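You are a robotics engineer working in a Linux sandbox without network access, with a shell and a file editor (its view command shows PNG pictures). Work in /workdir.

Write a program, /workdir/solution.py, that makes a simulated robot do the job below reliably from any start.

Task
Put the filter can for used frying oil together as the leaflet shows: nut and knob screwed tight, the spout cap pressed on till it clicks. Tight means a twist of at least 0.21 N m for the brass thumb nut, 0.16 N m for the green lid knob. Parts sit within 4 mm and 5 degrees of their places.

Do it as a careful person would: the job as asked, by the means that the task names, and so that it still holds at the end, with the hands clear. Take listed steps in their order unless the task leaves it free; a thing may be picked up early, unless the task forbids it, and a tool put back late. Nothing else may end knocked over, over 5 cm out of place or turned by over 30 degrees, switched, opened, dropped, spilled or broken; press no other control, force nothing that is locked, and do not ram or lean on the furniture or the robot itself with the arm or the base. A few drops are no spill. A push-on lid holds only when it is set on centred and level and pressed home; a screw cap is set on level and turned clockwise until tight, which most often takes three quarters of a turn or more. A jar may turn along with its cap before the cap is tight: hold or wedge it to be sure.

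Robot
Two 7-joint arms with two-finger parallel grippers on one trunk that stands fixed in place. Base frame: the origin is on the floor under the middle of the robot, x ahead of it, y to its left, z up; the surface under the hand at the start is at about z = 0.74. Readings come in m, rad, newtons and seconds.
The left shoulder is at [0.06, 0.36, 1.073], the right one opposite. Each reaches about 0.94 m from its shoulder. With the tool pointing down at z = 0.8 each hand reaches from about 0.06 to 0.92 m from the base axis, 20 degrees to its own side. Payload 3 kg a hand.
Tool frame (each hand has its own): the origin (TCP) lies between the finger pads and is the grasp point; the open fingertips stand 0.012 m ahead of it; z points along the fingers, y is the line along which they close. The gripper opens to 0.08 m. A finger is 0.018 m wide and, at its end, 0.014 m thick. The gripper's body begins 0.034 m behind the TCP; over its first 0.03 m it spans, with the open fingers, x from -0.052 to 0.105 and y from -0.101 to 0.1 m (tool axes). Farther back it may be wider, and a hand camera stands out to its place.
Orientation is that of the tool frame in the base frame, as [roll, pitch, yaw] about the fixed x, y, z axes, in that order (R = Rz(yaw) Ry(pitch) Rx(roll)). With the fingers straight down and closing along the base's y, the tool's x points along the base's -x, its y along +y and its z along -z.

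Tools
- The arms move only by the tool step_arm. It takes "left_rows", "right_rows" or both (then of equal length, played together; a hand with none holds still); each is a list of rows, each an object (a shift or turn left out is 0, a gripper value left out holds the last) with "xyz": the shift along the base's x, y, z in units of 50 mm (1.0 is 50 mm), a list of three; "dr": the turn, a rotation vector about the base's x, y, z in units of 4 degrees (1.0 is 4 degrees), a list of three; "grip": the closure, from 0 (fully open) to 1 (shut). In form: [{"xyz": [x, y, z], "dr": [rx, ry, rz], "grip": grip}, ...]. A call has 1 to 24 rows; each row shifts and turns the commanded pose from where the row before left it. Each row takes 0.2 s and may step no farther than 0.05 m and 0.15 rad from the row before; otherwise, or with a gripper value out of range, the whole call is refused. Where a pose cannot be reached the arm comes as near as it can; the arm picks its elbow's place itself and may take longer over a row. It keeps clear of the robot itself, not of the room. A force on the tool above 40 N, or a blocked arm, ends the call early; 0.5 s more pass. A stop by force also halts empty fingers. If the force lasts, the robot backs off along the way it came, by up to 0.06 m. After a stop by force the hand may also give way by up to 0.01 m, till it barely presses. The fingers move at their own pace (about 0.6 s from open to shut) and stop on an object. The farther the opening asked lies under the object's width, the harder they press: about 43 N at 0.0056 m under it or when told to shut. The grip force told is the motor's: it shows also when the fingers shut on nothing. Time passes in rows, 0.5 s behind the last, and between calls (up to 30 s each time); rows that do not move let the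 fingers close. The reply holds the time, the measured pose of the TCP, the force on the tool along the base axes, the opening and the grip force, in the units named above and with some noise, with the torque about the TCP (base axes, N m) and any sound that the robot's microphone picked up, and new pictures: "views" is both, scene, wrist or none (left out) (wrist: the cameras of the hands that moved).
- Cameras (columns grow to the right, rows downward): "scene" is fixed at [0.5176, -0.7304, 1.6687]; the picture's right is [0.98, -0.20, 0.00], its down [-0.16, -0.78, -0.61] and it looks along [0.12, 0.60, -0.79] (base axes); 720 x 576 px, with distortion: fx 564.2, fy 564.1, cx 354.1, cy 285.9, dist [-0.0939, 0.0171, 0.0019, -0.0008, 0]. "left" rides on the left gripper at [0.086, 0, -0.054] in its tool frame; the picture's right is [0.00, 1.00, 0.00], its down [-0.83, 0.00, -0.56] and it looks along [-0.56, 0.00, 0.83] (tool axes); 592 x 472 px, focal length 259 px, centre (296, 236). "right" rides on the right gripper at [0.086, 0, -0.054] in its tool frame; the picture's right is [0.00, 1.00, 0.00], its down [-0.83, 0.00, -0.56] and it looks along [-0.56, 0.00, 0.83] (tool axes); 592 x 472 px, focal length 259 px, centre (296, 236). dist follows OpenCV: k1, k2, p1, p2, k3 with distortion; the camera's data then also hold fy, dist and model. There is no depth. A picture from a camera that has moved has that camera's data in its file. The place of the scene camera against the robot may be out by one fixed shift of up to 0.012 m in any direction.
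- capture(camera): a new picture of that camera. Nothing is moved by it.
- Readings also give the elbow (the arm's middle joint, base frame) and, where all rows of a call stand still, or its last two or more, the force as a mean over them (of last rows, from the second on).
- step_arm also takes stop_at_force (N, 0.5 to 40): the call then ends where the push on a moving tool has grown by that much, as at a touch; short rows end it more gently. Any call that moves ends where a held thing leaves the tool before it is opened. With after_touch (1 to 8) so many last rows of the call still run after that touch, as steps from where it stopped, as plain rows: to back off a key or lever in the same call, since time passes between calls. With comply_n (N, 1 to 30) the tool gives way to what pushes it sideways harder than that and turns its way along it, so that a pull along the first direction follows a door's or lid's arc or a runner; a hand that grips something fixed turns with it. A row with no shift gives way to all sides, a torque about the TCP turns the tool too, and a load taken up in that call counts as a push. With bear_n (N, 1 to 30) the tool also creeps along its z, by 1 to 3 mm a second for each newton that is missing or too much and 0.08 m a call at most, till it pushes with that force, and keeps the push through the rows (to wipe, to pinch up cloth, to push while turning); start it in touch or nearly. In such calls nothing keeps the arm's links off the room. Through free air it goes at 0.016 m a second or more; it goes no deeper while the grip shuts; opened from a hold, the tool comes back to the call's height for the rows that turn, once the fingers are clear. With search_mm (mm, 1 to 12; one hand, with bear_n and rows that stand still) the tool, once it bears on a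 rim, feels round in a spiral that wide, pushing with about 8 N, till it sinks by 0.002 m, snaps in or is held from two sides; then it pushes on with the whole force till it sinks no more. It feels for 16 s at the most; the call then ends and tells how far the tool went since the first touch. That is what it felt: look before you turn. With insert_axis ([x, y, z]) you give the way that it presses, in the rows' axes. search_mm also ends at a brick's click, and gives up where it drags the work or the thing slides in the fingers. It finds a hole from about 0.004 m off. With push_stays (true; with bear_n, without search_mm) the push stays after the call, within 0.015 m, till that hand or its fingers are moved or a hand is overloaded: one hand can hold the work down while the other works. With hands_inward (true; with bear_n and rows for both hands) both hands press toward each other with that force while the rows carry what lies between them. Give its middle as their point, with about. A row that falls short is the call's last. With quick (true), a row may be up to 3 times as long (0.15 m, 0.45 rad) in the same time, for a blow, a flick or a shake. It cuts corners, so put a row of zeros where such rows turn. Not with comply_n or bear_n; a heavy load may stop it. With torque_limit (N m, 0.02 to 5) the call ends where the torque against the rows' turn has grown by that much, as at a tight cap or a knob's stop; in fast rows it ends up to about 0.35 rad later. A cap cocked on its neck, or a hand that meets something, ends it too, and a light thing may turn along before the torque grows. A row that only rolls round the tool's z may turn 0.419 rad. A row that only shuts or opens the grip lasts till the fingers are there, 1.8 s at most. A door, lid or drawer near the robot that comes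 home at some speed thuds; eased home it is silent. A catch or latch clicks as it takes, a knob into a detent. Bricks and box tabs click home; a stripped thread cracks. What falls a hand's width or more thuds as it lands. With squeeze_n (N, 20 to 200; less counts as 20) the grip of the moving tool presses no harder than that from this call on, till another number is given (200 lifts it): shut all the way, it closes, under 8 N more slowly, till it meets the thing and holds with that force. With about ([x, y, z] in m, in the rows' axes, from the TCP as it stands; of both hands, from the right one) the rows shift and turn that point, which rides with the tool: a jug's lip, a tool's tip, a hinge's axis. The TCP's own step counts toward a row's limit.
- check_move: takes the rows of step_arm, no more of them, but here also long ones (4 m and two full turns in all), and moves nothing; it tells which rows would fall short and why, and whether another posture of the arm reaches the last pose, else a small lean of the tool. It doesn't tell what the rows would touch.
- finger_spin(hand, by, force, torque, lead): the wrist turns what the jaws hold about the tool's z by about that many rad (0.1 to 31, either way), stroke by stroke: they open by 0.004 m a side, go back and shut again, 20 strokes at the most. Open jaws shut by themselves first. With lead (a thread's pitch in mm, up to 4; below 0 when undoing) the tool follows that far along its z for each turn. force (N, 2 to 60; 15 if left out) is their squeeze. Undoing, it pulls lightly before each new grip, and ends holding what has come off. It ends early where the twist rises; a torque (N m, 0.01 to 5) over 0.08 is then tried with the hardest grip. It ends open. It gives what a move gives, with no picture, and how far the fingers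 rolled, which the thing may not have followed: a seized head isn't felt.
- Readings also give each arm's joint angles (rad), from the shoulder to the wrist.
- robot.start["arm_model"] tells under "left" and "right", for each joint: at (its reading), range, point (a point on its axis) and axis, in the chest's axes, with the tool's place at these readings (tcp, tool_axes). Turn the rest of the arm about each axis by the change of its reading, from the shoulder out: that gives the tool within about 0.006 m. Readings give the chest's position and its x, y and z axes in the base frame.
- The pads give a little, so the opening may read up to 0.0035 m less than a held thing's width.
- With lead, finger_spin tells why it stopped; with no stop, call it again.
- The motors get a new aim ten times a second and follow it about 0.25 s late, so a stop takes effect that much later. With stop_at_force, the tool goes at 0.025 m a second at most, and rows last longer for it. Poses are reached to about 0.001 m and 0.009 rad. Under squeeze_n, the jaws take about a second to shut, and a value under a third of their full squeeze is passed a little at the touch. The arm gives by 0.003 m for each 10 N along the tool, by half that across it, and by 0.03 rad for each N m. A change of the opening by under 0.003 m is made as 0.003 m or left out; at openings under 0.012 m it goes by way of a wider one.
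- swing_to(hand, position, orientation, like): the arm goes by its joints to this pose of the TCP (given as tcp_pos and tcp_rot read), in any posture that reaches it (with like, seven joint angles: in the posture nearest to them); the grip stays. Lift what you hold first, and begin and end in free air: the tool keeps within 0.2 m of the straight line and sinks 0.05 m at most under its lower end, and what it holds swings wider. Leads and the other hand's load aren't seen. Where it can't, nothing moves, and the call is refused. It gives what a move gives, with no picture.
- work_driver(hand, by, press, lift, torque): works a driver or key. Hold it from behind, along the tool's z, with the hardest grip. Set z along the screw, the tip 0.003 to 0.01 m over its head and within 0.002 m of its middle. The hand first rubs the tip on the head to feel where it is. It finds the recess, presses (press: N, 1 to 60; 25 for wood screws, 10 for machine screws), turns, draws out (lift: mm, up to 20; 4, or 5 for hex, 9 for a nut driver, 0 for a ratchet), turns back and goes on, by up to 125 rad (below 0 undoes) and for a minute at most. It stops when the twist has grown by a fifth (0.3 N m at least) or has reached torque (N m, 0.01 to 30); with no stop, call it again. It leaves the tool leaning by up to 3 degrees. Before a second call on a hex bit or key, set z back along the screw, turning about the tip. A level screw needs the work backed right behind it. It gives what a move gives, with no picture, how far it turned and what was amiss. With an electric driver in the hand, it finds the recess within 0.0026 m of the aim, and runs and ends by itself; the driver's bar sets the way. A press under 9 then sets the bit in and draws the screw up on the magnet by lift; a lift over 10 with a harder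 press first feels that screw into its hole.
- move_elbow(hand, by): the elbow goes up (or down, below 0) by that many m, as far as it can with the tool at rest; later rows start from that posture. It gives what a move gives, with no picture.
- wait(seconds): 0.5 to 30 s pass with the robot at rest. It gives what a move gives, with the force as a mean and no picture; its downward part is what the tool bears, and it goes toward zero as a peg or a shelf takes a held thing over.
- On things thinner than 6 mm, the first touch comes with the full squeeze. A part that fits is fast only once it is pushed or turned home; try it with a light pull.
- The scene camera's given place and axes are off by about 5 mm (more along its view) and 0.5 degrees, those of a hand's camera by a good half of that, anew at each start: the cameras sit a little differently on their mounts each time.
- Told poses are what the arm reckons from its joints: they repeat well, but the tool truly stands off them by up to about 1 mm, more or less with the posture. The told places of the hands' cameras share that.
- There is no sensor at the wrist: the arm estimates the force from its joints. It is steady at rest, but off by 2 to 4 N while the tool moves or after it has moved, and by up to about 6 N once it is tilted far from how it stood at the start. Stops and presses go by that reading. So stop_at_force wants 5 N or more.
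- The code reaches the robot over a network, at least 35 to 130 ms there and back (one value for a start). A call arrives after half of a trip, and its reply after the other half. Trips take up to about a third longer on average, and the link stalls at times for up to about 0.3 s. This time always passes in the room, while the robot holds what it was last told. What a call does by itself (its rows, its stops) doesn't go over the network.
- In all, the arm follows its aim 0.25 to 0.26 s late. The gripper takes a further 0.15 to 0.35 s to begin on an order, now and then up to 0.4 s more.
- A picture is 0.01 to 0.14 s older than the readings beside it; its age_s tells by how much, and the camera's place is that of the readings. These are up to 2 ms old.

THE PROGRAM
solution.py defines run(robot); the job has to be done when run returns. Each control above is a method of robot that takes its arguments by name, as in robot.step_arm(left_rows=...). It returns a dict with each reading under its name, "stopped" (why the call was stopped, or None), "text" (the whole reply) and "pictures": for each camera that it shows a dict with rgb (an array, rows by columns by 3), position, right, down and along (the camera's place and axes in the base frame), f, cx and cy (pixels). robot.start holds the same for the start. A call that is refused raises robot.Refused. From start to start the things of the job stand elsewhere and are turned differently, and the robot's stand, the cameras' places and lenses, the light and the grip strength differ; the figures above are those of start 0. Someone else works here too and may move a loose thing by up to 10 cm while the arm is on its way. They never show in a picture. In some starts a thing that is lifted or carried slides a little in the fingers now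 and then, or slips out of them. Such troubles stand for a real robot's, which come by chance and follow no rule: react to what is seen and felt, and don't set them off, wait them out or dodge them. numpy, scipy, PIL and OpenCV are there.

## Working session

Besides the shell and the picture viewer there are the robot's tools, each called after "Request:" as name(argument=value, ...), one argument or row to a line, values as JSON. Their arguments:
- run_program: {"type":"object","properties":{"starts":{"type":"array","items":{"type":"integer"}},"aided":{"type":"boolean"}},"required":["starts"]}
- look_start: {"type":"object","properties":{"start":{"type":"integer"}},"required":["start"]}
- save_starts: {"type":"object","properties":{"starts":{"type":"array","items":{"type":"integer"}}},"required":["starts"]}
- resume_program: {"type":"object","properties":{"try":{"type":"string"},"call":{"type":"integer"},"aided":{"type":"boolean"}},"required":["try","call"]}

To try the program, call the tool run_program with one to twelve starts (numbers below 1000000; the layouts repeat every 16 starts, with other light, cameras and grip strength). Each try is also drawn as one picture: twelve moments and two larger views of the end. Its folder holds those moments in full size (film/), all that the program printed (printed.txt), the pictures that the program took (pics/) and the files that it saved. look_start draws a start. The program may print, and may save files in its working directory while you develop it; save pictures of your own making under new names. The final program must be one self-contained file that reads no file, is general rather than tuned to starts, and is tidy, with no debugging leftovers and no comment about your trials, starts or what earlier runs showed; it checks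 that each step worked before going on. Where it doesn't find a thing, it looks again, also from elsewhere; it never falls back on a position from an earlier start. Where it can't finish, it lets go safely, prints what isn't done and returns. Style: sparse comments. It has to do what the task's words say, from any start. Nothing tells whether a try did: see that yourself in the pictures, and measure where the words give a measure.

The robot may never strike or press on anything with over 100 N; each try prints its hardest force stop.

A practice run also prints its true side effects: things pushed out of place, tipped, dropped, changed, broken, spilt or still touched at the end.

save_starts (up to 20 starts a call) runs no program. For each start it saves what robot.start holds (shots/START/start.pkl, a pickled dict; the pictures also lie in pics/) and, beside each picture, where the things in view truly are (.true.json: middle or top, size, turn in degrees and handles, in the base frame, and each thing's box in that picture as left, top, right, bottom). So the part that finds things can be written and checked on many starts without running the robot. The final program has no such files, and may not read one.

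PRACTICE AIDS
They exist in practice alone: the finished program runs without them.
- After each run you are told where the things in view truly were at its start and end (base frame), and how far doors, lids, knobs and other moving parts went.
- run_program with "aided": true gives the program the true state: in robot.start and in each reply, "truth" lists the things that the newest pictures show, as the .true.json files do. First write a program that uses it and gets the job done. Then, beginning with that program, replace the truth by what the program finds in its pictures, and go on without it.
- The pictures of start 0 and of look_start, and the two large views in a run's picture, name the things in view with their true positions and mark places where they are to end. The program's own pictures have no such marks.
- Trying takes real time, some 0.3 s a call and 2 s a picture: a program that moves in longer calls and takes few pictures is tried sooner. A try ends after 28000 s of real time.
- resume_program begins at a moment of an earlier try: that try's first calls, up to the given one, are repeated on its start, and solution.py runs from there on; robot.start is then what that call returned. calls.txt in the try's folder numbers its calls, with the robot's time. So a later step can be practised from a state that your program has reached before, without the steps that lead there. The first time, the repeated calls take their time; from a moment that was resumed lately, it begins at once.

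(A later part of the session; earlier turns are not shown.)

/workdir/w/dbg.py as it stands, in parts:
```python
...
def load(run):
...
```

```bash
cd /workdir; cut -c1-260 runs/043_start62/dbg.txt | sed -n 1,110p; grep -h END runs/043_*/dbg.txt | cut -c1-330
```

```text
[0 c0 v0 r0] SURVEY 
[38 c24 v6 r37]   calib 0.76 [-0.2  3.3  1.8] [ 0.1 -0.1  0.3]
[38 c24 v6 r38]   calib 0.91 [ 0.7 -1.  -2. ] [-0.1  0.1 -0.4]
[38 c24 v6 r115]   spout 84 84.0
[38 c24 v6 r153]    0.59 sieve err [0.5 0.4 0.5] tilt 0.0/0 | lid err [-0.4 -0.5  0. ] tilt 1.2/0 | can err [-0.1  1.1  0. ] tilt 0.0/0 | bowl err [-1.4 -0.6  1. ] tilt 0.4/0 | cartridge err [ 0.3 -0.  -0. ] tilt 0.0/0 | knob err [ 1.   0.6 -0. ] tilt 0.0/0 | 
[38 c24 v6 r153] PICK BOWL
[83 c30 v8 r205]   loose err [-0.4 -0.7 -0.7] tilt 0.1/0 q [0.71, 0.7]
[83 c30 v8 r206]   plan left lean 0 cost 0.0
[95 c34 v9 r213]   loose err [-0.4 -0.8 -0.3] tilt 0.1/0 q [0.7, 0.69, 0.7]
[110 c47 v11 r228]   load hold [ 1.2 64.3 30.1] -0.3 seen [ 1.2 64.3 30.1] -0.3 true [ 1.4 64.8 29.5] tilt 0.7/0 q 0.57 op 3.0 F 20.6
[110 c47 v11 r228] PUT_IN LEFT
[116 c49 v12 r236]   load hold [ 1.3 64.4 29.9] -0.3 seen [ 1.3 64.4 29.9] -0.3 true [ 1.4 65.1 29.2] tilt 0.3/0 q 0.63 op 3.0 F 20.6
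[116 c49 v12 r236]   level can [680.2 -35.1 740.3] err [-0.7  0.8  0.3] tilt 0.2/0 q [0.74]
[131 c59 v12 r248]   lowered to [ 0.1 -0.2  0.3] F [-0.2 -1.   2.3]
[134 c62 v12 r251] CHECK_FITTED LEFT BOWL
[144 c66 v14 r259]   FITTED bowl [-1.1 -0.3 -0. ] 0
[144 c66 v14 r259] PICK CARTRIDGE
[158 c72 v16 r284]   loose err [-0.7 -0.8 -0. ] tilt 0.0/0 q [0.77, 0.78]
[158 c72 v16 r286]   plan left lean 0 cost 2.9
[170 c76 v17 r293]   loose err [-0.6 -0.8 -0.1] tilt 0.0/0 q [0.77, 0.78, 0.71]
[184 c89 v19 r307]   load hold [-0.4 -0.  17. ] 0.3 seen [-0.1  0.2 17.1] -0.5 true [ 0.  -0.  16.7] tilt 0.1/0 q 0.58 op 57.0 F 20.7
[184 c89 v19 r307] PUT_IN LEFT
[190 c91 v20 r317]   load hold [-0.4 -0.  17. ] 0.3 seen [-0.1  0.2 17.1] -0.5 true [ 0.3  0.4 17. ] tilt 0.5/0 q 0.63 op 57.0 F 21.0
[190 c91 v20 r317]   level bowl [680.2 -35.3 819.6] err [ 0.2 -0.4 -0.4] tilt 0.1/0 q [0.69, 0.73, 0.7]
[205 c101 v20 r331]   lowered to [-0.6 -0.5 14.6] F [-0.9 -0.5  2. ]
[207 c103 v20 r332] CHECK_FITTED LEFT CARTRIDGE
[218 c107 v22 r342]   level bowl [679.3 -35.5 819.9] err [-0.5 -0.5 -0.1] tilt 0.3/0 q [0.78, 0.6]
[218 c107 v22 r342]   spout 83 84.0
[218 c107 v22 r342]   FITTED cartridge [-1.1 -1.3 -0. ] 0
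[218 c107 v22 r342] PICK NUT
[240 c117 v24 r363]   loose err [-0.  -0.2 -0. ] tilt 0.0/0 q [0.75, 0.77]
[240 c117 v24 r364]   plan right lean 0 cost 2.4
[250 c121 v25 r370]   loose err [-0.1 -0.1 -0. ] tilt 0.0/0 q [0.74, 0.76, 0.78]
[261 c130 v27 r380]   load hold [-0.  -0.   7.9] 0.2 seen [-1.4  0.   8.9] 1.4 true [-0.7  0.3  7.6] tilt 0.1/0 q 0.8 op 28.9 F 21.0
[261 c130 v27 r380] PUT_IN RIGHT
[271 c133 v28 r392]   load hold [-0.  -0.   7.9] 0.2 seen [-1.4  0.   8.9] 1.4 true [-0.2  0.2  7.9] tilt 0.2/0 q 0.74 op 28.9 F 21.4
[271 c133 v28 r392]   level bowl [679.7 -35.2 819.3] err [-0.3 -0.2 -0.7] tilt 0.0/0 q [0.84]
[282 c141 v28 r405]   lowered to [ 0.5 -0.2  7.3] F [0.  1.3 0.2]
[374 c176 v28 r509]   elbow right [ 320.  -292.1 1257.9]
[451 c207 v28 r598]   elbow right [ 321.1 -290.9 1256. ]
[473 c217 v28 r633] STOP stopped in row 20 (right hand): the force on the tool passed its limit at 40 N (the readings are from after the stop); the commanded pose is now the m
[486 c224 v28 r650] !! Lost the grip on the nut is wrong ['screw', 'grip_screw', 'clasp', '__init__'] op 0.0 L8@875.5 L8@876.2 L8@876.9 L8@875.0 L8@874.5 L8@872.7 L8@872.0 L8@870.9 L16@869.8 L16@866.0*14 L16@865.9*20
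[486 c224 v28 r650] SURVEY 
[497 c228 v28 r657]   MOVED can [0.681, -0.036, 0.795] -> [0.7, -0.028, 0.795] tilt 0 yaw -96.0 -54.0
[528 c248 v34 r689]   spout 132 126.0
[528 c248 v34 r723]    0.54 sieve err [0.2 0.5 0.5] tilt 0.0/0 | lid err [-0.8 -0.8  0.1] tilt 0.8/0 | bowl err [-0.1 -1.2  0. ] tilt 0.0/0 | knob err [ 0.8  0.7 -0. ] tilt 0.0/0 | cap err [ 0.5 -0.  -0. ] tilt 4.9/0 | nut err [-1.3 -2.7  9.1] tilt 176.8/0
[595 c267 v40 r805]   spout 124 126.0
[595 c267 v40 r898]    0.64 sieve err [0.1 0.4 0.5] tilt 0.0/0 | lid err [-0.5 -0.8 -0.1] tilt 0.8/0 | bowl err [-0.1 -0.1  0. ] tilt 0.0/0 | knob err [ 1.1  0.5 -0. ] tilt 0.0/0 | cap err [-0.2  0.2  0.7] tilt 3.4/0 | nut err [-0.4 -0.1  5.1] tilt 178.4/0
[595 c267 v40 r898] PICK NUT
[635 c272 v42 r969]   loose err [-0.3 -0.   5. ] tilt 178.1/0 q [0.57, 0.5]
[635 c272 v42 r1022]   plan left lean 170 cost 47.1
[676 c276 v43 r1040]   loose err [-0.2 -0.1  5. ] tilt 177.7/0 q [0.56, 0.5, 0.51]
[689 c287 v45 r1053]   load hold [-0.1 -0.   8. ] 170.2 seen [-0.  -0.   8.1] 170.5 true [ 1.   0.2 12.8] tilt 177.7/0 q 0.02 op 28.9 F 21.2
[689 c287 v45 r1053] SET_DOWN LEFT
[698 c291 v45 r1062] !! Trouble the nut slides in the fingers ['run', 'work', 'fit_part', 'pick'] op 28.9
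[698 c291 v45 r1062] PICK NUT
[742 c300 v47 r1178]   loose err [-0.2 -0.4 -0.1] tilt 1.3/0 q [0.71, 0.8]
[742 c300 v47 r1178] REACH_SCREW NUT
[742 c300 v47 r1179] MAKE_ROOM NUT
[742 c300 v47 r1198]   shift None
[742 c300 v47 r1198] !! Lost neither hand can take the nut ['plan', 'make_room', '__init__'] op 28.9
[742 c300 v47 r1198] SURVEY 
[803 c324 v53 r1249]   spout 133 126.0
[803 c324 v53 r1295]    0.76 sieve err [0.5 0.4 0.5] tilt 0.0/0 | lid err [-0.7 -0.5 -0.5] tilt 0.7/0 | bowl err [ 0.4 -1.3  0. ] tilt 0.0/0 | knob err [ 1.1  0.4 -0. ] tilt 0.0/0 | cap err [ 1.2 -0.2 -0.3] tilt 4.6/0 | nut err [-0.3 -0.7  0.1] tilt 2.2/0
[803 c324 v53 r1295] REACH_SCREW NUT
[803 c324 v53 r1295] MAKE_ROOM NUT
[803 c324 v53 r1316]   shift None
[803 c324 v53 r1316] !! Lost neither hand can take the nut ['plan', 'make_room', '__init__'] op 28.9
[803 c324 v53 r1316] SURVEY 
[875 c348 v59 r1366]   spout 128 126.0
[875 c348 v59 r1386]    0.78 sieve err [0.4 0.3 0.5] tilt 0.0/0 | lid err [-0.6 -0.7 -0.4] tilt 0.9/0 | bowl err [-0.1 -1.5  0. ] tilt 0.0/0 | knob err [ 1.2  0.2 -0. ] tilt 0.0/0 | cap err [ 0.9 -0.2  0.2] tilt 4.7/0 | nut err [-0.3 -0.9  0. ] tilt 2.5/0
[875 c348 v59 r1386] REACH_SCREW NUT
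[875 c348 v59 r1386] MAKE_ROOM NUT
[875 c348 v59 r1398]   shift None
[875 c348 v59 r1398] !! Lost neither hand can take the nut ['plan', 'make_room', '__init__'] op 28.9
[875 c348 v59 r1398] SURVEY 
[946 c372 v65 r1469]   spout 134 126.0
[946 c372 v65 r1495]    0.77 sieve err [0.4 0.2 0.5] tilt 0.0/0 | lid err [-0.7 -0.6 -0.4] tilt 1.1/0 | bowl err [ 0.3 -1.3  0. ] tilt 0.0/0 | knob err [ 0.9  0.2 -0. ] tilt 0.0/0 | cap err [ 1.4 -0.3 -1. ] tilt 4.7/0 | nut err [-0.2 -0.9 -0.1] tilt 2.7/0
[946 c372 v65 r1495] REACH_SCREW NUT
[946 c372 v65 r1496] MAKE_ROOM NUT
[946 c372 v65 r1508]   shift None
[946 c372 v65 r1508] !! Lost neither hand can take the nut ['plan', 'make_room', '__init__'] op 28.9
[946 c372 v65 r1508] SURVEY 
[1018 c396 v71 r1571]   spout 128 126.0
[1018 c396 v71 r1594]    0.78 sieve err [0.3 0.2 0.5] tilt 0.0/0 | lid err [-0.7 -0.6 -0.9] tilt 0.9/0 | bowl err [-0.1 -1.5  0. ] tilt 0.0/0 | knob err [ 1.   0.2 -0. ] tilt 0.0/0 | cap err [ 0.8 -0.1  0. ] tilt 4.6/0 | nut err [-0.3 -0.8 -0.1] tilt 2.6/0
[1018 c396 v71 r1594] REACH_SCREW NUT
[1018 c396 v71 r1595] MAKE_ROOM NUT
[1018 c396 v71 r1622]   shift None
[1018 c396 v71 r1622] !! Lost neither hand can take the nut ['plan', 'make_room', '__init__'] op 28.9
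[1018 c396 v71 r1622] SURVEY 
[1089 c420 v77 r1678]   spout 128 126.0
[1089 c420 v77 r1692]    0.75 sieve err [0.4 0.4 0.5] tilt 0.0/0 | lid err [-0.6 -0.5  0.1] tilt 1.2/0 | bowl err [-0.  -1.1  0. ] tilt 0.0/0 | knob err [ 1.1  0.6 -0. ] tilt 0.0/0 | cap err [ 1.3 -0.2 -0.8] tilt 4.4/0 | nut err [-0.4 -0.7 -0. ] tilt 2.7/0
[1089 c420 v77 r1692] REACH_SCREW NUT
[1089 c420 v77 r1692] MAKE_ROOM NUT
[1089 c420 v77 r1708]   shift None
[1089 c420 v77 r1708] !! Lost neither hand can take the nut ['plan', 'make_room', '__init__'] op 28.9
[1089 c420 v77 r1708] SURVEY 
[1155 c444 v83 r1772]   spout 132 126.0
[1155 c444 v83 r1786]    0.78 sieve err [0.3 0.4 0.5] tilt 0.0/0 | lid err [-0.5 -0.5 -0.7] tilt 0.9/0 | bowl err [ 0.1 -1.4  0. ] tilt 0.0/0 | knob err [ 1.   0.3 -0. ] tilt 0.0/0 | cap err [ 1.2 -0.3 -0.3] tilt 5.1/0 | nut err [-0.2 -0.6  0.1] tilt 2.7/0
[1155 c444 v83 r1786] REACH_SCREW NUT
[1155 c444 v83 r1787] MAKE_ROOM NUT
[1155 c444 v83 r1797]   shift None
[1155 c444 v83 r1797] !! Lost neither hand can take the nut ['plan', 'make_room', '__init__'] op 28.9
[1155 c444 v83 r1797] SURVEY 
[1227 c468 v89 r1861]   spout 132 126.0
[1227 c468 v89 r1876]    0.76 sieve err [0.4 0.4 0.5] tilt 0.0/0 | lid err [-0.8 -0.3  0. ] tilt 1.2/0 | bowl err [ 0.  -1.2  0. ] tilt 0.0/0 | knob err [ 1.   0.6 -0. ] tilt 0.0/0 | cap err [ 1.7 -0.2 -1.4] tilt 3.8/0 | nut err [-0.5 -0.6 -0. ] tilt 2.3/0
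[1227 c468 v89 r1876] REACH_SCREW NUT
[1227 c468 v89 r1876] MAKE_ROOM NUT
[1227 c468 v89 r1890]   shift None
[1227 c468 v89 r1890] !! Lost neither hand can take the nut ['plan', 'make_room', '__init__'] op 28.9
[1098 c528 v77 r1223] END bowl [ 1.   0.7 -0. ] 0 | cartridge [ 1.   0.7 -0. ] 0 | nut [ 1.   0.7 -0. ] 0 | sieve [-0.   0.7 -0.5] 0 | lid [-0.   0.7 -0.5] 0 | knob [-0.   0.7  0. ] 0 | cap [-0.9  0.2 -0. ] 0 cpu 94 elbow y max 0.392
[1077 c533 v73 r1260] END bowl [-0.1 -1.3 -0. ] 0 | cartridge [-0.1 -1.3 -0. ] 0 | nut [-0.1 -1.3 -0. ] 0 | sieve [-0.1 -0.3 -0.5] 0 | lid [-0.1 -0.3 -0.5] 0 | knob [-0.1 -0.3  0. ] 0 | cap [-1.3 -0.4 -0. ] 0 cpu 97 elbow y max 0.367
[1716 c803 v116 r2043] END bowl [ 1.6 -0.2 -0. ] 0 | cartridge [ 1.6 -0.2 -0. ] 0 | nut [ 1.6 -0.2 -0. ] 0 | sieve [ 0.6  0.8 -0.5] 0 | lid [ 0.6  0.8 -0.5] 0 | knob [0.6 0.8 0. ] 0 | cap [ 1.  -0.6 -0. ] 0 cpu 310 elbow y max 0.4011
[1083 c548 v78 r1276] END bowl [ 1.  -0.3 -0. ] 0 | cartridge [ 1.   0.7 -0. ] 0 | nut [ 1.  -0.3 -0. ] 0 | sieve [ 0.  -0.3 -0.5] 0 | lid [ 0.  -0.3 -0.5] 0 | knob [ 0.  -0.3  0. ] 0 | cap [-0.3  0.3 -0. ] 0 cpu 110 elbow y max 0.366
[1402 c517 v101 r2045] END bowl [-0.2  0.9 -0. ] 0 | cartridge [-1.2  0.9 -0. ] 0 | nut [-0.2  0.9 -0. ] 0 | sieve [  47.8 -235.1 -128.5] 0 | lid [-128.2  222.9 -148.5] 0 | knob [ -68.2 -404.1 -182. ] 0 | cap [ 176.8 -431.4  -88. ] 0 cpu 619 elbow y max 0.3662
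[1089 c544 v78 r1231] END bowl [ 1.   0.7 -0. ] 0 | cartridge [ 1.   0.7 -0. ] 0 | nut [ 1.   0.7 -0. ] 0 | sieve [ 1.   0.7 -0.5] 0 | lid [-0.  -0.3 -0.5] 0 | knob [-0.  -0.3  0. ] 0 | cap [-0.   0.2 -0. ] 0 cpu 112 elbow y max 0.4341
[2142 c951 v157 r2439] END bowl [ 0.4  0.8 -0. ] 0 | cartridge [ 1.4  0.8 -0. ] 0 | nut [ 0.4  0.8 -0. ] 0 | sieve [ 0.4 -0.2 -0.5] 0 | lid [ 0.4 -0.2 -0.5] 0 | knob [ 0.4 -0.2  0. ] 0 | cap [ 0.2 -1.1 -0. ] 0 cpu 493 elbow y max 0.432
[1227 c576 v87 r1748] END bowl [ 1.   0.7 -0. ] 0 | cartridge [-0.   0.7 -0. ] 0 | nut [ 1.   0.7 -0. ] 0 | sieve [-0.  -0.3 -0.5] 0 | lid [-0.  -0.3 -0.5] 0 | knob [-0.  -0.3  0. ] 0 | cap [-1.  -0.8 -0. ] 0 cpu 294 elbow y max 0.3662
[1793 c828 v133 r2110] END bowl [ 1.2 -0.3 -0. ] 0 | cartridge [ 1.2 -0.3 -0. ] 0 | nut [ 1.2 -0.3 -0. ] 0 | sieve [ 0.2 -0.3 -0.5] 0 | lid [-0.8  0.7 -0.5] 0 | knob [-0.8  0.7  0. ] 0 | cap [-0.5 -0.2 -0. ] 0 cpu 327 elbow y max 0.3662
[1940 c890 v144 r2232] END bowl [ 2.   0.7 -0. ] 0 | cartridge [ 2.   0.7 -0. ] 0 | nut [ 2.   0.7 -0. ] 0 | sieve [-0.   0.7 -0.5] 0 | lid [-0.  -0.3 -0.5] 0 | knob [-0.  -0.3  0. ] 0 | cap [ 1.  -0.8 -0. ] 0 cpu 321 elbow y max 0.3662
[1782 c822 v139 r2002] END bowl [ 1.   0.7 -0. ] 0 | cartridge [ 1.   0.7 -0. ] 0 | nut [ 1.   0.7 -0. ] 0 | sieve [ 1.   0.7 -0.5] 0 | lid [ 1.   0.7 -0.5] 0 | knob [1.  0.7 0. ] 0 | cap [-1.  -0.8 -0. ] 0 cpu 278 elbow y max 0.3662
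[1364 c607 v96 r1590] END bowl [ 1.   1.7 -0. ] 0 | cartridge [ 0.   1.7 -0. ] 0 | nut [ 1.   1.7 -0. ] 0 | sieve [ 0.   0.7 -0.5] 0 | lid [-1.   0.7 -0.5] 0 | knob [-1.   0.7  0. ] 0 | cap [ 0.9  0.2 -0. ] 0 cpu 180 elbow y max 0.3672
```

View /workdir/runs/043_start62/film.png

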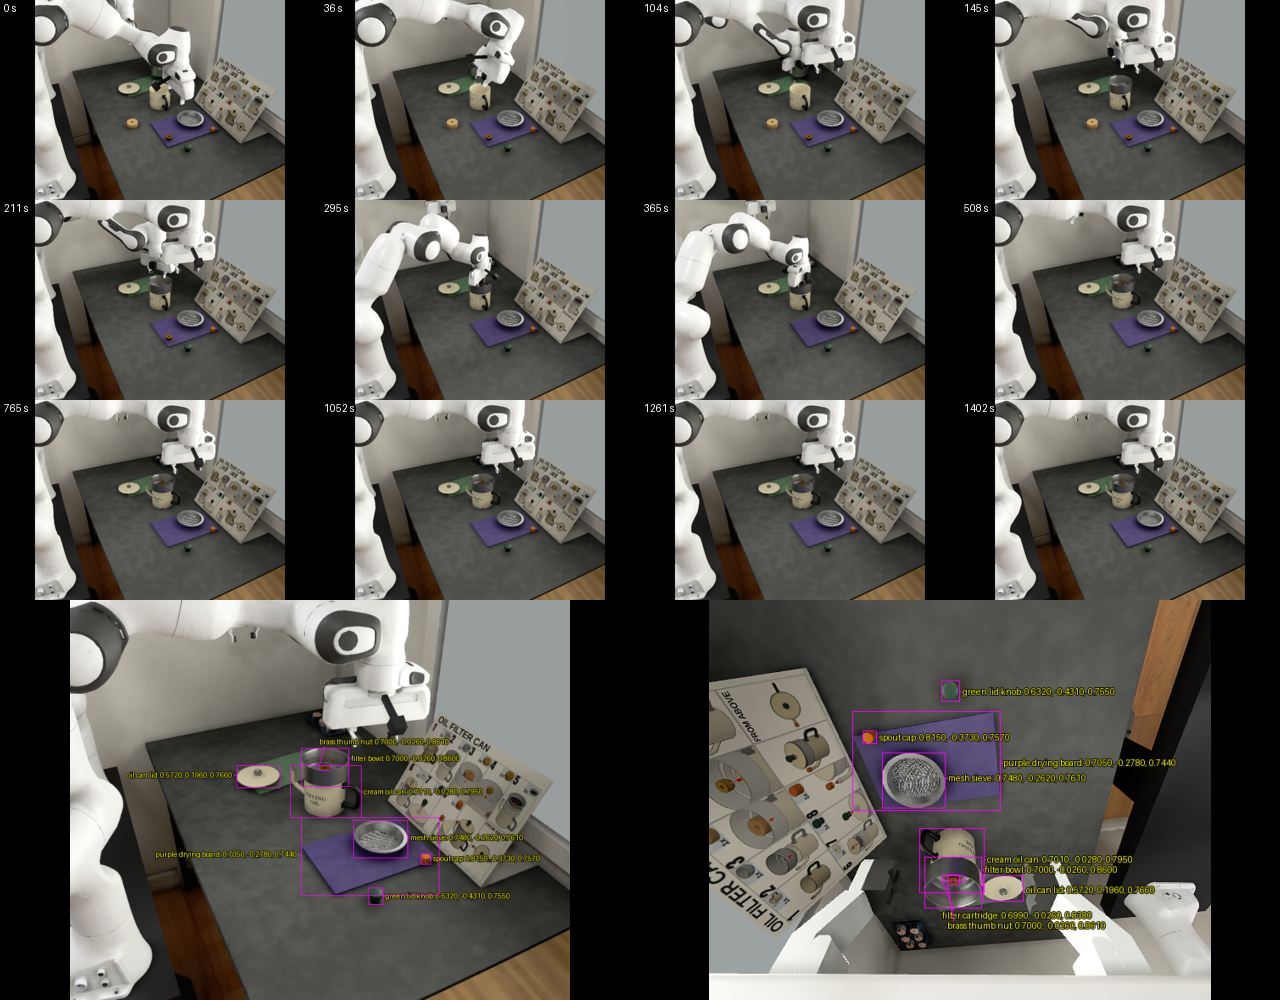

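```bash
cd /workdir && for d in runs/039_* runs/043_*; do f=$(grep -m1 -o "F [0-9.]*$" $d/dbg.txt); echo "$d $f"; grep -h "strokes\|L8@" $d/dbg.txt | sed 's/.*strokes//' | cut -c1-230; done
```

```text
runs/039_start34 F 26.3
 L8@875.6 L8@876.5 L8@875.4 L8@875.6*8 s8@874.7 L8@874.4 L8@873.4 L8@872.4 L8@871.9 L16@870.4 L16@869.6*12
 L8@948.7 L8@949.2 L8@948.8 L16@946.6 L16@946.8*13 s16@946.8*6
runs/039_start47 F 22.2
 L8@875.2 L8@877.4 L8@876.8 L8@875.2 L8@874.4 L8@873.1 L8@872.3 L8@872.0 L16@866.9*22 L16@870.4*6 s16@870.1 L16@870.3*7
 L8@947.8 L8@948.5 L8@947.8 L16@948.1 L16@947.3*11 s16@945.3 L16@945.1*24
runs/039_start48 F 21.0
 L8@874.9 L8@875.7 L8@874.6 L8@875.1 L8@872.6 L8@872.8 L8@871.0 L8@870.0 L16@869.1 L16@868.9*8 s16@869.1*7
runs/039_start49 F 32.8
 L8@875.2 L8@877.2 L8@876.4 L8@875.6 L8@874.1 L8@873.5 L8@873.3 L8@872.8 L16@870.1*21 s16@870.0*6
 L8@948.2 L8@948.7 L8@947.7 L16@946.8 L16@946.5*14 s16@946.8*6
runs/039_start50 F 34.0
 L8@875.1 L8@877.7 L8@876.4 L8@875.1 L8@874.5 L8@874.4 L8@872.5 L8@871.9 L16@870.4*21 s16@870.6*8
 L8@948.7 L8@948.6 L8@947.4 L16@947.8 L16@947.3*12 s16@946.6*6
runs/039_start51 F 23.3
 L8@875.3 L8@877.0 L8@875.7 L8@874.8 L8@874.5 L8@872.8 L8@872.0 L8@870.9 L16@865.9 L16@870.1*6 s16@870.2*7
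 L8@947.6 L8@949.2 L8@947.6 L16@947.4 L16@945.5*14 s16@947.1*5
runs/039_start52 F 30.2
 L8@875.1 L8@876.6 L8@875.6 L8@875.1 L8@874.4 L8@873.2 L8@872.1 L8@871.0 L16@870.0*22 s16@870.1*6
 L8@948.8 L8@947.7 L8@948.4 L16@946.9 L16@945.8*15 s16@946.3*9
runs/039_start53 F 31.3
 L8@875.8 L8@877.7 L8@876.3 L8@876.0 L8@874.9 L8@873.9 L8@873.2 L8@872.1 L16@871.3 L16@871.1*13 s16@866.9*9 L16@867.0 L16@866.8*20 L17@871.2*6
 L8@948.8 L8@948.7 L8@948.8 L16@948.0 L16@946.3 L16@947.0*6 s16@946.4*6
runs/039_start56 F 32.4
 L8@875.6 L8@876.6 L8@876.0 L8@875.9 L8@874.5 L8@873.6 L8@872.4 L8@871.2 L16@870.3*20 s16@870.3*7
 L8@948.5 L8@949.3 L8@947.6 L16@946.5 L16@946.4*18 s16@946.5*6
runs/039_start58 F 44.0
 L8@875.3 L8@876.9 L8@876.0 L8@875.8 L8@874.4 L8@873.5 L8@872.5 L8@871.4 L16@869.4 L16@869.8*8 s16@869.9*7
 L8@947.4 L8@948.7 L8@948.2 L16@947.1 L16@947.3*11 s16@947.5*6
runs/039_start60 F 33.6
 L8@876.2 L8@876.8 L8@876.2 L8@875.1 L8@874.4 L8@873.3 L8@872.4 L8@872.0 L16@871.3*22 s16@871.0*7
 L8@948.0 L8@949.0 L8@948.0 L16@948.1 L16@945.0 L16@946.6*8 s16@945.1 L16@945.3*19
runs/039_start61 F 26.2
 L8@875.7 L8@877.2*20 s8@877.6 L8@876.1 L8@875.7 L8@873.9 L8@873.0 L8@871.8 L8@871.4 L16@870.1*19
 L8@947.5 L8@948.7 L8@947.9 L16@947.3 L16@947.1*11 s16@947.2*6
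runs/043_start54 F 32.8
 L8@875.6 L8@876.8 L8@875.5 L8@875.4 L8@873.9 L8@873.3 L8@872.2 L8@871.4 L16@870.0 L16@870.2*8 s16@870.3*12
 L8@947.5 L8@948.3 L8@947.7 L16@947.8 L16@947.2*13 s16@946.3*7
runs/043_start55 F 32.9
 L8@875.7 L8@877.2 L8@876.2 L8@875.2 L8@874.4 L8@873.6 L8@872.3 L8@871.5 L16@870.5 L16@870.4*7 s16@870.7 L16@870.1*7
 L8@948.1 L8@948.4 L8@948.5 L16@947.1 L16@946.8*14 s16@946.7*6
runs/043_start57 F 22.1
 L8@875.1 L8@876.4 L8@876.1 L8@874.3 L8@873.4 L8@874.8*7 s8@873.7 L8@872.1 L8@871.3 L16@870.2 L16@865.6 L16@870.0*6
 L8@947.5 L8@948.4 L8@947.9 L16@947.0 L16@944.5 L16@946.3*6 s16@946.6*6
runs/043_start59 F 31.6
 L8@875.5 L8@878.2*6 s8@877.4 L8@876.5 L8@875.2 L8@874.5 L8@873.3 L8@872.7 L8@871.9 L16@870.1 L16@870.1*12
 L8@949.0 L8@949.0 L8@948.1 L16@946.6 L16@947.3*12 s16@947.5*6
runs/043_start62 F 20.6
[486 c224 v28 r650] !! Lost the grip on the nut is wrong ['screw', 'grip_screw', 'clasp', '__init__'] op 0.0 L8@875.5 L8@876.2 L8@876.9 L8@875.0 L8@874.5 L8@872.7 L8@872.0 L8@870.9 L16@869.8 L16@866.0*14 L16@865.9*20
runs/043_start63 F 27.5
 L8@875.0 L8@877.1 L8@877.1 L8@874.9 L8@874.7 L8@874.0 L8@873.3 L8@872.3 L16@870.0*21 s16@869.8*7
 L8@948.8 L8@949.3 L8@948.0 L16@947.8 L16@947.3*13 s16@946.9*6
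runs/043_start64 F 38.6
 L8@876.3 L8@877.1 L8@877.0 L8@876.0 L8@874.3 L8@873.7 L8@873.8 L8@871.8 L16@871.2*20 s16@871.1*8
 L8@948.6 L8@947.0 L8@948.7 L16@946.6 L16@946.8 L16@947.0 L16@947.2*5 s16@946.9*7
runs/043_start65 F 41.6
 L8@875.5 L8@876.8 L8@876.4 L8@875.4 L8@874.1 L8@874.1 L8@872.4 L8@871.3 L16@870.3*21 s16@871.0*6
 L8@948.7 L8@948.8 L8@948.3 L16@947.5 L16@946.1*24 s16@946.6*6
runs/043_start66 F 36.0
 L8@875.5 L8@876.0 L8@876.7 L8@875.0 L8@874.7 L8@873.6 L8@871.6 L8@871.8 L16@870.1*22 s16@870.1 L16@869.8 L16@870.2*8
 L8@948.3 L8@949.1 L8@947.5 L16@946.7 L16@946.7*11 s16@947.3*5
runs/043_start67 F 24.2
 L8@875.3 L8@877.2 L8@877.0 L8@876.4 L8@874.2 L8@873.8 L8@873.2 L8@872.2 L16@870.4*24 s16@870.4*6
 L8@948.6 L8@949.0 L8@947.6 L16@946.7 L16@946.7*12 s16@946.5 L16@944.9 L16@945.0 L16@945.1 L17@945.0 L17@946.9*5
runs/043_start69 F 38.6
 L8@878.2 L8@877.0 L8@876.4 L8@875.5 L8@874.2 L8@873.5 L8@873.0 L8@871.5 L16@870.0 L16@869.9*7 s16@870.1*6
 L8@952.0 L8@948.5 L8@948.0 L16@947.1 L16@946.7 L16@947.2*5 s16@946.8*7
runs/043_start77 F 36.8
 L8@875.7 L8@877.7 L8@876.2 L8@875.3 L8@874.5 L8@873.4 L8@873.2 L8@872.3 L16@871.0*20 s16@870.9*7
 L8@949.3 L8@949.1 L8@948.0 L16@948.0 L16@945.7 L16@945.6*8 s16@947.1*6
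```

```bash
cd /workdir && sed -n 205,226p runs/043_start62/calls.txt | cut -c1-260; python - <<'E'
import pickle,numpy as np
np.set_printoptions(precision=4,suppress=True,linewidth=200)
d=pickle.load(open('runs/043_start62/dbg.pkl','rb'))
for i,(t,n,tag,h) in enumerate(d['trace']):
    if 400<t<490: r=h['right']; print(i+1,round(t,1),n,r[:3],np.degrees(r[3:6]).round(1),'j7',r[15].round(2),'F',r[16:19],'op',r[19])
E
```

```text
205 447.6 s step_arm
206 449.8 s step_arm
207 450.8 s move_elbow
208 451.6 s step_arm
209 453.3 s step_arm
210 458.2 s step_arm
211 459.4 s step_arm
212 460.4 s step_arm
213 463.9 s step_arm
214 464.7 s step_arm
215 465.5 s step_arm
216 467.2 s step_arm
217 473.3 s step_arm
218 474.5 s step_arm
219 475.5 s step_arm
220 480.7 s step_arm
221 481.5 s step_arm
222 482.7 s step_arm
223 483.9 s step_arm
224 485.5 s step_arm
225 491.0 s step_arm
226 495.1 s step_arm
186 401.2 step_arm [ 0.6806 -0.0358  0.872 ] [179.9   0.3 126.7] j7 1.28 F [ 0.9 -2.8  8.8] op 0.0296
187 402.8 step_arm [ 0.6806 -0.0356  0.872 ] [179.9   0.3 126.7] j7 1.28 F [-0.2  0.5  0.8] op 0.0437
188 403.8 step_arm [ 0.6792 -0.035   0.8784] [179.9   0.3 126.7] j7 1.28 F [ 1.4  1.3 -0.5] op 0.0437
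189 409.2 step_arm [ 0.6795 -0.0351  0.8792] [-179.5   -0.4  -44.1] j7 -1.73 F [1.5 0.3 0.1] op 0.0437
190 411.4 step_arm [ 0.6791 -0.0353  0.8783] [-179.7   -0.3   18.7] j7 -2.75 F [ 1.1 -0.8 -0.3] op 0.0437
191 412.2 step_arm [ 0.6799 -0.0349  0.8741] [179.9   0.   18.8] j7 -2.75 F [ 1.1 -0.5  1. ] op 0.0437
192 413.0 step_arm [ 0.6803 -0.0348  0.8723] [179.9   0.   18.8] j7 -2.75 F [0.5 0.4 0.4] op 0.0437
193 413.8 step_arm [ 0.6793 -0.0358  0.8729] [-179.8    0.3   18.4] j7 -2.74 F [ 2.2  0.2 -0.3] op 0.0437
194 415.0 step_arm [ 0.6792 -0.0357  0.8727] [-179.8    0.3   18.4] j7 -2.74 F [ 1.3 -0.5  0.4] op 0.0292
195 421.2 step_arm [ 0.6805 -0.036   0.8709] [180.    0.3 126.6] j7 1.29 F [-1.5 -2.8  9. ] op 0.0289
196 422.8 step_arm [ 0.6806 -0.0362  0.8708] [180.    0.3 126.7] j7 1.29 F [0.4 0.1 0.9] op 0.044
197 423.8 step_arm [ 0.6792 -0.0359  0.8786] [180.    0.3 126.6] j7 1.29 F [ 0.6 -1.  -1.2] op 0.044
198 429.1 step_arm [ 0.679  -0.0358  0.8764] [-179.8    0.   -44.1] j7 -1.72 F [0.6 0.4 1.3] op 0.044
199 431.3 step_arm [ 0.6794 -0.036   0.8757] [-179.7    0.    18.8] j7 -2.74 F [ 0.6  0.5 -1.2] op 0.044
200 432.1 step_arm [ 0.6798 -0.0349  0.872 ] [180.   -0.3  18.5] j7 -2.73 F [ 0.3  0.7 -0.9] op 0.044
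201 433.8 step_arm [ 0.6799 -0.0351  0.8719] [180.   -0.3  18.5] j7 -2.73 F [ 1.   0.3 -0.9] op 0.0292
202 439.6 step_arm [ 0.6807 -0.0316  0.8698] [179.2   0.1 127. ] j7 1.29 F [-1.1  1.5 14.7] op 0.0292
203 441.2 step_arm [ 0.6804 -0.0316  0.8697] [179.2   0.1 127. ] j7 1.29 F [ 0.8 -1.5 -1. ] op 0.0444
204 442.2 step_arm [ 0.6796 -0.035   0.8712] [179.8  -0.1 126.5] j7 1.29 F [ 0.6  0.5 -0.7] op 0.0444
205 447.6 step_arm [ 0.6792 -0.0347  0.8737] [-179.9   -0.2  -44.1] j7 -1.71 F [ 1.4  0.  -0.4] op 0.0444
206 449.8 step_arm [ 0.6794 -0.035   0.8749] [179.9  -0.1  18.9] j7 -2.72 F [ 0.9 -0.5  0.5] op 0.0444
207 450.8 move_elbow [ 0.679  -0.0349  0.8748] [180.   -0.1  18.7] j7 -2.78 F [2.1 0.1 0.3] op 0.0444
208 451.6 step_arm [ 0.6798 -0.0351  0.8712] [180.   -0.1  18.7] j7 -2.78 F [1.5 1.3 1.5] op 0.0444
209 453.3 step_arm [ 0.6799 -0.0351  0.8713] [180.   -0.1  18.7] j7 -2.78 F [1.3 1.4 1.4] op 0.0296
210 458.2 step_arm [ 0.6823 -0.0339  0.866 ] [-179.9    0.4  -98.5] j7 -0.91 F [ 1.8  0.5 -0.3] op 0.0296
211 459.4 step_arm [ 0.6823 -0.0338  0.866 ] [-179.9    0.4  -98.6] j7 -0.91 F [ 1.4  0.2 -0.3] op 0.0444
212 460.4 step_arm [ 0.6821 -0.0336  0.8771] [-179.9    0.4  -98.6] j7 -0.91 F [ 0.9 -1.2 -1.2] op 0.0444
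213 463.9 step_arm [ 0.6796 -0.0343  0.8762] [-180.     0.    18.8] j7 -2.77 F [ 0.5 -0.6  0. ] op 0.0444
214 464.7 step_arm [ 0.679  -0.036   0.8712] [-180.     0.    18.6] j7 -2.76 F [ 0.8 -0.3  0.5] op 0.0444
215 465.5 step_arm [ 0.6796 -0.0353  0.8711] [-180.     0.    18.6] j7 -2.76 F [ 1.3 -0.5 -0.3] op 0.0444
216 467.2 step_arm [ 0.6797 -0.0353  0.8711] [179.9   0.   18.6] j7 -2.76 F [ 1.1  0.2 -0.4] op 0.0296
217 473.3 step_arm [ 0.6832 -0.0357  0.8659] [-180.     0.3 -164.8] j7 0.17 F [0.5 0.5 0. ] op 0.0
218 474.5 step_arm [ 0.6833 -0.0357  0.8659] [-180.     0.3 -164.8] j7 0.17 F [ 0.4  0.4 -0.3] op 0.0444
219 475.5 step_arm [ 0.6833 -0.0359  0.8772] [-180.     0.3 -164.8] j7 0.17 F [ 1.5  0.  -2.1] op 0.0444
220 480.7 step_arm [ 0.6793 -0.0366  0.8758] [-179.6    0.    18.9] j7 -2.77 F [ 2.6 -1.7  3. ] op 0.044
221 481.5 step_arm [ 0.6796 -0.0358  0.8708] [179.9   0.2  18.9] j7 -2.76 F [ 1.4 -3.5  2.4] op 0.044
222 482.7 step_arm [ 0.6781 -0.0337  0.87  ] [179.8   0.3  18.6] j7 -2.75 F [-2.5 -0.4  0.9] op 0.0
223 483.9 step_arm [ 0.6796 -0.0345  0.8708] [179.4   0.1  18.8] j7 -2.75 F [ 1.1 -0.1  0.1] op 0.044
224 485.5 step_arm [ 0.6799 -0.0336  0.9207] [179.4   0.1  18.8] j7 -2.77 F [ 1.8  0.1 -1.2] op 0.044
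```

```bash
cd /workdir && cat w/resume.py; ls w | head -120; cut -c1-250 runs/043_start67/dbg.txt | sed -n '/PICK KNOB/,/FITTED knob/p' | head -150
```

```text
_PARTS = {p.name: p for p in STEPS + [CAN, SPOUT]}
def restore(robot, run, v):
    d = pickle.load(open(f'/workdir/runs/{run}/dbg.pkl', 'rb')); e = d['log'][min(v, len(d['log']) - 1)]
    r = _Robot(robot); r.start = dict(robot.start)
    f = {x['hand']: x for x in d['log']}
    r.start['pictures'] = {h: dict(f=f[h]['f'], cx=f[h]['centre'][0] + .5, cy=f[h]['centre'][1] + .5, rgb=np.zeros((472, 592, 3))) for h in SIDE}
    job = Job(r); sc = job.scene; job.calibrated = True
    for h in SIDE: job.arms[h].camera.shift, job.arms[h].camera.grey = d['cams'][h]
    sc.boards, sc.leaflet, sc.spout = d['boards'], d['leaflet'], e['spout']
    sc.front, sc.right, sc.wall = d.get('table', (.23, -.6, .6))
    sc.poses = {_PARTS[k]: Pose(*p) for k, p in e['poses'].items()}; sc.fitted = [_PARTS[k] for k in e['fitted']]
    job.fastened = set(sc.fitted) & {NUT, KNOB, CAP}
    if e['load'] and job.arms[e['hand']].opening < .06 and job.arms[e['hand']].read('grip_force') > 10:
        job.arms[e['hand']].load = Load(_PARTS[e['load'][0]], Pose(*e['load'][1]), Pose(*e['load'][2]))
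    return job
def resumed(body):
    def run(robot):
        try: body(robot)
        except Exception: print('CRASH'); _p(traceback.format_exc())
        _finish()
    return run
def go_on(job):
    done = job.work()
    job.withdraw(); print('done', done)
def true_pose(part, axis=UP):
    return Pose(np.array(_T[part]['centre']) - axis * part.height / 2, axis)
def overturn(job, part, name, spot, lean=30, by=125, z=.87):
    """test helper: picks the part and lets it go turned over"""
    sc = job.scene
    R0 = rot(lean * DEG * Y) @ rot(np.pi * UP) @ DOWN
    def plan(part):
        o = [(norm(rotvec(R @ R0.T)) + 5 * (hold.foot[1] * SIDE[name] < -.01), hold, R) for c, hold in holds(part, sc.poses[part]) for p, R in tool_poses(hold, sc.poses[part]) if strain(name, p, R) < 9]
        c, hold, R = min(o, key=lambda o: o[0]); return Plan(c, name, hold, R)
    job.plan = plan; job.pick(part); del job.plan
    arm = job.arms[name]
    job.travel(arm, vec(*spot, .97), R0)
    arm.step([row(turn=-by * DEG / 24 * Y)] * 24)
    arm.step([row((z - .97) / 5 * UP)] * 5)
    _p('turned', _mm(arm.p), arm.R[:, 2])
    arm.grip(.08); arm.step([row(vec(-.012, 0, .012))] * 8); arm.step([row(turn=(by - lean) * DEG / 24 * Y)] * 24)
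    job.travel(arm, vec(*spot, 1.05), DOWN); arm.look(); _p('landed', _T[part])
def portraits(job, part, name, n=2):
    arm = job.use(name); arm.grip(.08); _S['tag'] = 'portrait ' + part.name
    pose = job.scene.poses[part] = true_pose(part)
    for slant in (.4, 1.0)[:n]: job.look_at(arm, part, pose, slant)
    _p('portrait', _T[part])
a.png
a1.py
a2.py
a3.py
a4.py
b.png
build.py
bundle.pkl
bundle.py
cal1.py
cal4L.npy
cal4R.npy
collect.py
dbg.py
debug.py
e.py
e1.py
e2.py
e3.py
ed.py
edges.png
edges.py
el.py
el2.py
fing.pkl
fing2.py
fingfit.py
fz.py
geo.py
lib0.py
loads.py
mc.py
mc0.txt
mc1.txt
mont.py
o0.txt
o1.txt
off.py
ov1.py
ov2.py
ov3.py
ov4.py
p1.txt
plantest.py
poses.pkl
resume.py
sc0.png
sc1.png
sc2.png
sc3.png
scenes.pkl
scenes.py
slips.py
src_ctx10a
src_ctx3
src_ctx4
src_ctx5
src_ctx7a
src_ctx8a
src_ctx9a
t.py
t1.py
t10.py
t11.py
t2.py
t3.py
t4.py
t5.py
t6.py
t7.py
t8.py
t9.py
tr.py
x.py
[768 c383 v61 r892] PICK KNOB
[793 c393 v62 r908]   elbow right [ 261.1 -260.1 1311. ]
[794 c394 v63 r914]   loose err [ 0.3  0.7 -0. ] tilt 0.0/0 q [0.67, 0.71]
[794 c394 v63 r914]   plan right lean 0 cost 1.1
[806 c398 v64 r921]   loose err [ 0.2  0.6 -0. ] tilt 0.0/0 q [0.68, 0.7, 0.61]
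[821 c411 v66 r936]   load hold [-0.1 -0.   8.8] -0.0 seen [1.5 0.  7.7] -1.7 true [-0.2  0.3  9.3] tilt 0.3/0 q 0.51 op 30.9 F 23.6
[821 c411 v66 r936] PUT_IN RIGHT
[823 c412 v66 r939] STOP stopped in row 6 (right hand): the held thing left the tool; the commanded pose is now the measured one
[823 c412 v66 r939] !! Lost the knob slipped out of the fingers ['travel', 'follow', 'step', '__init__'] op 30.9
[823 c412 v66 r939] SURVEY 
[865 c436 v72 r969]   spout 92 90.0
[865 c436 v72 r987]    0.72 lid err [0.3 0.2 0.5] tilt 0.0/0 | cap err [0.1 0.4 0. ] tilt 0.0/0 | knob err [ 0.4 -0.2  0.5] tilt 81.6/78
[865 c436 v72 r987] PICK KNOB
[898 c442 v74 r1013]   loose err [ 0.3 -0.6  0.5] tilt 79.0/78 q [0.6, 0.6]
[898 c442 v74 r1017]   plan right lean -30 cost 14.8
[915 c447 v75 r1026]   loose err [ 0.6 -0.6  0.4] tilt 81.4/78 q [0.58, 0.6, 0.63]
[923 c453 v75 r1030] !! Lost the fingers met something on their way to the knob ['fit_part', 'pick', 'close_in', '__init__'] op 30.9
[923 c453 v75 r1030] SURVEY 
[970 c478 v81 r1063]   spout 91 90.0
[970 c478 v81 r1169]    0.71 lid err [ 0.  -0.   0.5] tilt 0.0/0 | cap err [-0.2 -0.   0. ] tilt 0.0/0 | knob err [ 0.1 -0.4  0.5] tilt 81.8/78
[970 c478 v81 r1169] PICK KNOB
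[1018 c484 v83 r1200]   loose err [ 0.4 -0.4  0.1] tilt 79.8/78 q [0.61, 0.58]
[1018 c484 v83 r1204]   plan right lean -30 cost 15.1
[1034 c489 v84 r1212]   loose err [ 0.5 -0.4  0.2] tilt 81.9/78 q [0.59, 0.56, 0.63]
[1042 c495 v84 r1215] !! Lost the fingers met something on their way to the knob ['fit_part', 'pick', 'close_in', '__init__'] op 30.9
[1042 c495 v84 r1215] SURVEY 
[1089 c520 v90 r1248]   spout 92 90.0
[1089 c520 v90 r1354]    0.71 lid err [ 0.3 -0.1  0.5] tilt 0.0/0 | cap err [0.3 0.2 0. ] tilt 0.0/0 | knob err [ 0.7 -0.1  0.3] tilt 82.6/78
[1089 c520 v90 r1354] PICK KNOB
[1137 c526 v92 r1386]   loose err [ 0.  -0.6  1.2] tilt 78.7/78 q [0.6, 0.59]
[1137 c526 v92 r1389]   plan right lean -30 cost 14.6
[1154 c531 v93 r1398]   loose err [ 0.6 -0.5  0.6] tilt 81.8/78 q [0.57, 0.58, 0.63]
[1162 c537 v93 r1403] !! Lost the fingers met something on their way to the knob ['fit_part', 'pick', 'close_in', '__init__'] op 30.9
[1162 c537 v93 r1403] SURVEY 
[1208 c562 v99 r1440]   spout 91 90.0
[1208 c562 v99 r1511]    0.72 lid err [ 0.2 -0.2  0.5] tilt 0.0/0 | cap err [ 0.2 -0.1  0. ] tilt 0.0/0 | knob err [ 0.5 -0.4  0.5] tilt 81.8/78
[1208 c562 v99 r1512] PICK KNOB
[1256 c568 v101 r1544]   loose err [ 0.4 -0.6  0.6] tilt 80.0/78 q [0.58, 0.63]
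[1256 c568 v101 r1546]   plan right lean -30 cost 15.1
[1271 c573 v102 r1553]   loose err [ 0.5 -0.5  0.5] tilt 81.5/78 q [0.58, 0.61, 0.62]
[1279 c579 v102 r1558] !! Lost the fingers met something on their way to the knob ['fit_part', 'pick', 'close_in', '__init__'] op 30.9
[1279 c579 v102 r1558] SURVEY 
[1327 c604 v108 r1592]   spout 92 90.0
[1327 c604 v108 r1608]    0.73 lid err [-0.   0.1  0.5] tilt 0.0/0 | cap err [0.2 0.  0. ] tilt 0.0/0 | knob err [ 0.7 -0.4  0.5] tilt 81.4/78
[1327 c604 v108 r1608] PICK KNOB
[1354 c610 v110 r1631]   loose err [ 0.2 -0.7  0.7] tilt 79.2/78 q [0.59, 0.61]
[1354 c610 v110 r1633]   plan right lean -30 cost 14.8
[1369 c615 v111 r1643]   loose err [ 0.6 -0.6  0.4] tilt 81.6/78 q [0.58, 0.6, 0.62]
[1377 c621 v111 r1650] !! Lost the fingers met something on their way to the knob ['fit_part', 'pick', 'close_in', '__init__'] op 30.9
[1377 c621 v111 r1650] SURVEY 
[1424 c646 v117 r1686]   spout 91 90.0
[1424 c646 v117 r1697]    0.73 lid err [-0.2 -0.2  0.5] tilt 0.0/0 | cap err [-0.  -0.2  0. ] tilt 0.0/0 | knob err [ 0.3 -0.5  0.5] tilt 82.3/78
[1424 c646 v117 r1697] PICK KNOB
[1450 c652 v119 r1720]   loose err [ 0.5 -0.6  0.9] tilt 79.0/78 q [0.6, 0.64]
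[1450 c652 v119 r1722]   plan right lean -30 cost 14.7
[1465 c657 v120 r1733]   loose err [ 0.7 -0.6  0.8] tilt 81.1/78 q [0.6, 0.63, 0.61]
[1478 c667 v122 r1749]   load hold [ 2.9 -0.   9.4] -30.5 seen [5.6 0.3 7.6] -30.1 true [ 2.1 -0.4 10.7] tilt 82.3/79 q 0.52 op 30.7 F 24.4
[1478 c667 v122 r1749] PUT_IN RIGHT
[1478 c667 v122 r1749] PUT_DOWN RIGHT
[1492 c671 v122 r1768]   elbow right [ 241.2 -279.  1331.9]
[1496 c672 v122 r1773] SET_DOWN RIGHT
[1503 c676 v122 r1783] PICK KNOB
[1514 c681 v124 r1796]   loose err [0.1 0.3 0. ] tilt 0.0/0 q [0.6, 0.6]
[1514 c681 v124 r1796]   plan right lean 0 cost 1.5
[1525 c685 v125 r1801]   loose err [0.2 0.4 0. ] tilt 0.0/0 q [0.6, 0.61, 0.58]
[1540 c698 v127 r1812]   load hold [ 0.1 -0.   9.1] 0.4 seen [ 1.3 -0.1  8.4] -1.5 true [ 0.3 -0.1  9.5] tilt 0.0/0 q 0.51 op 31.0 F 23.6
[1540 c698 v127 r1812] PUT_IN RIGHT
[1548 c701 v128 r1821]   load hold [ 0.1 -0.   9.1] 0.4 seen [ 1.3 -0.1  8.4] -1.5 true [-0.7  0.4  9.6] tilt 0.1/0 q 0.49 op 31.0 F 24.1
[1548 c701 v128 r1821]   level lid [701.3 -26.1 894.8] err [ 0.3 -0.1 -0.7] tilt 0.2/0 q [0.8]
[1559 c711 v128 r1834]   lowered to [-0.1  0.2  3.2] F [ 0.4 -1.2  3. ]
[1742 c786 v128 r2054]   strokes L8@948.6 L8@949.0 L8@947.6 L16@946.7 L16@946.7*12 s16@946.5 L16@944.9 L16@945.0 L16@945.1 L17@945.0 L17@946.9*5
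[1742 c786 v128 r2054] CHECK_FITTED RIGHT KNOB
[1752 c790 v130 r2060]   level lid [703.4 -24.  895.5] err [ 0.4  0.  -0. ] tilt 0.3/0 q [0.76, 0.85]
[1752 c790 v130 r2060]   spout 87 88.0
[1752 c790 v130 r2060]   FITTED knob [2.  1.7 0. ] 0
```

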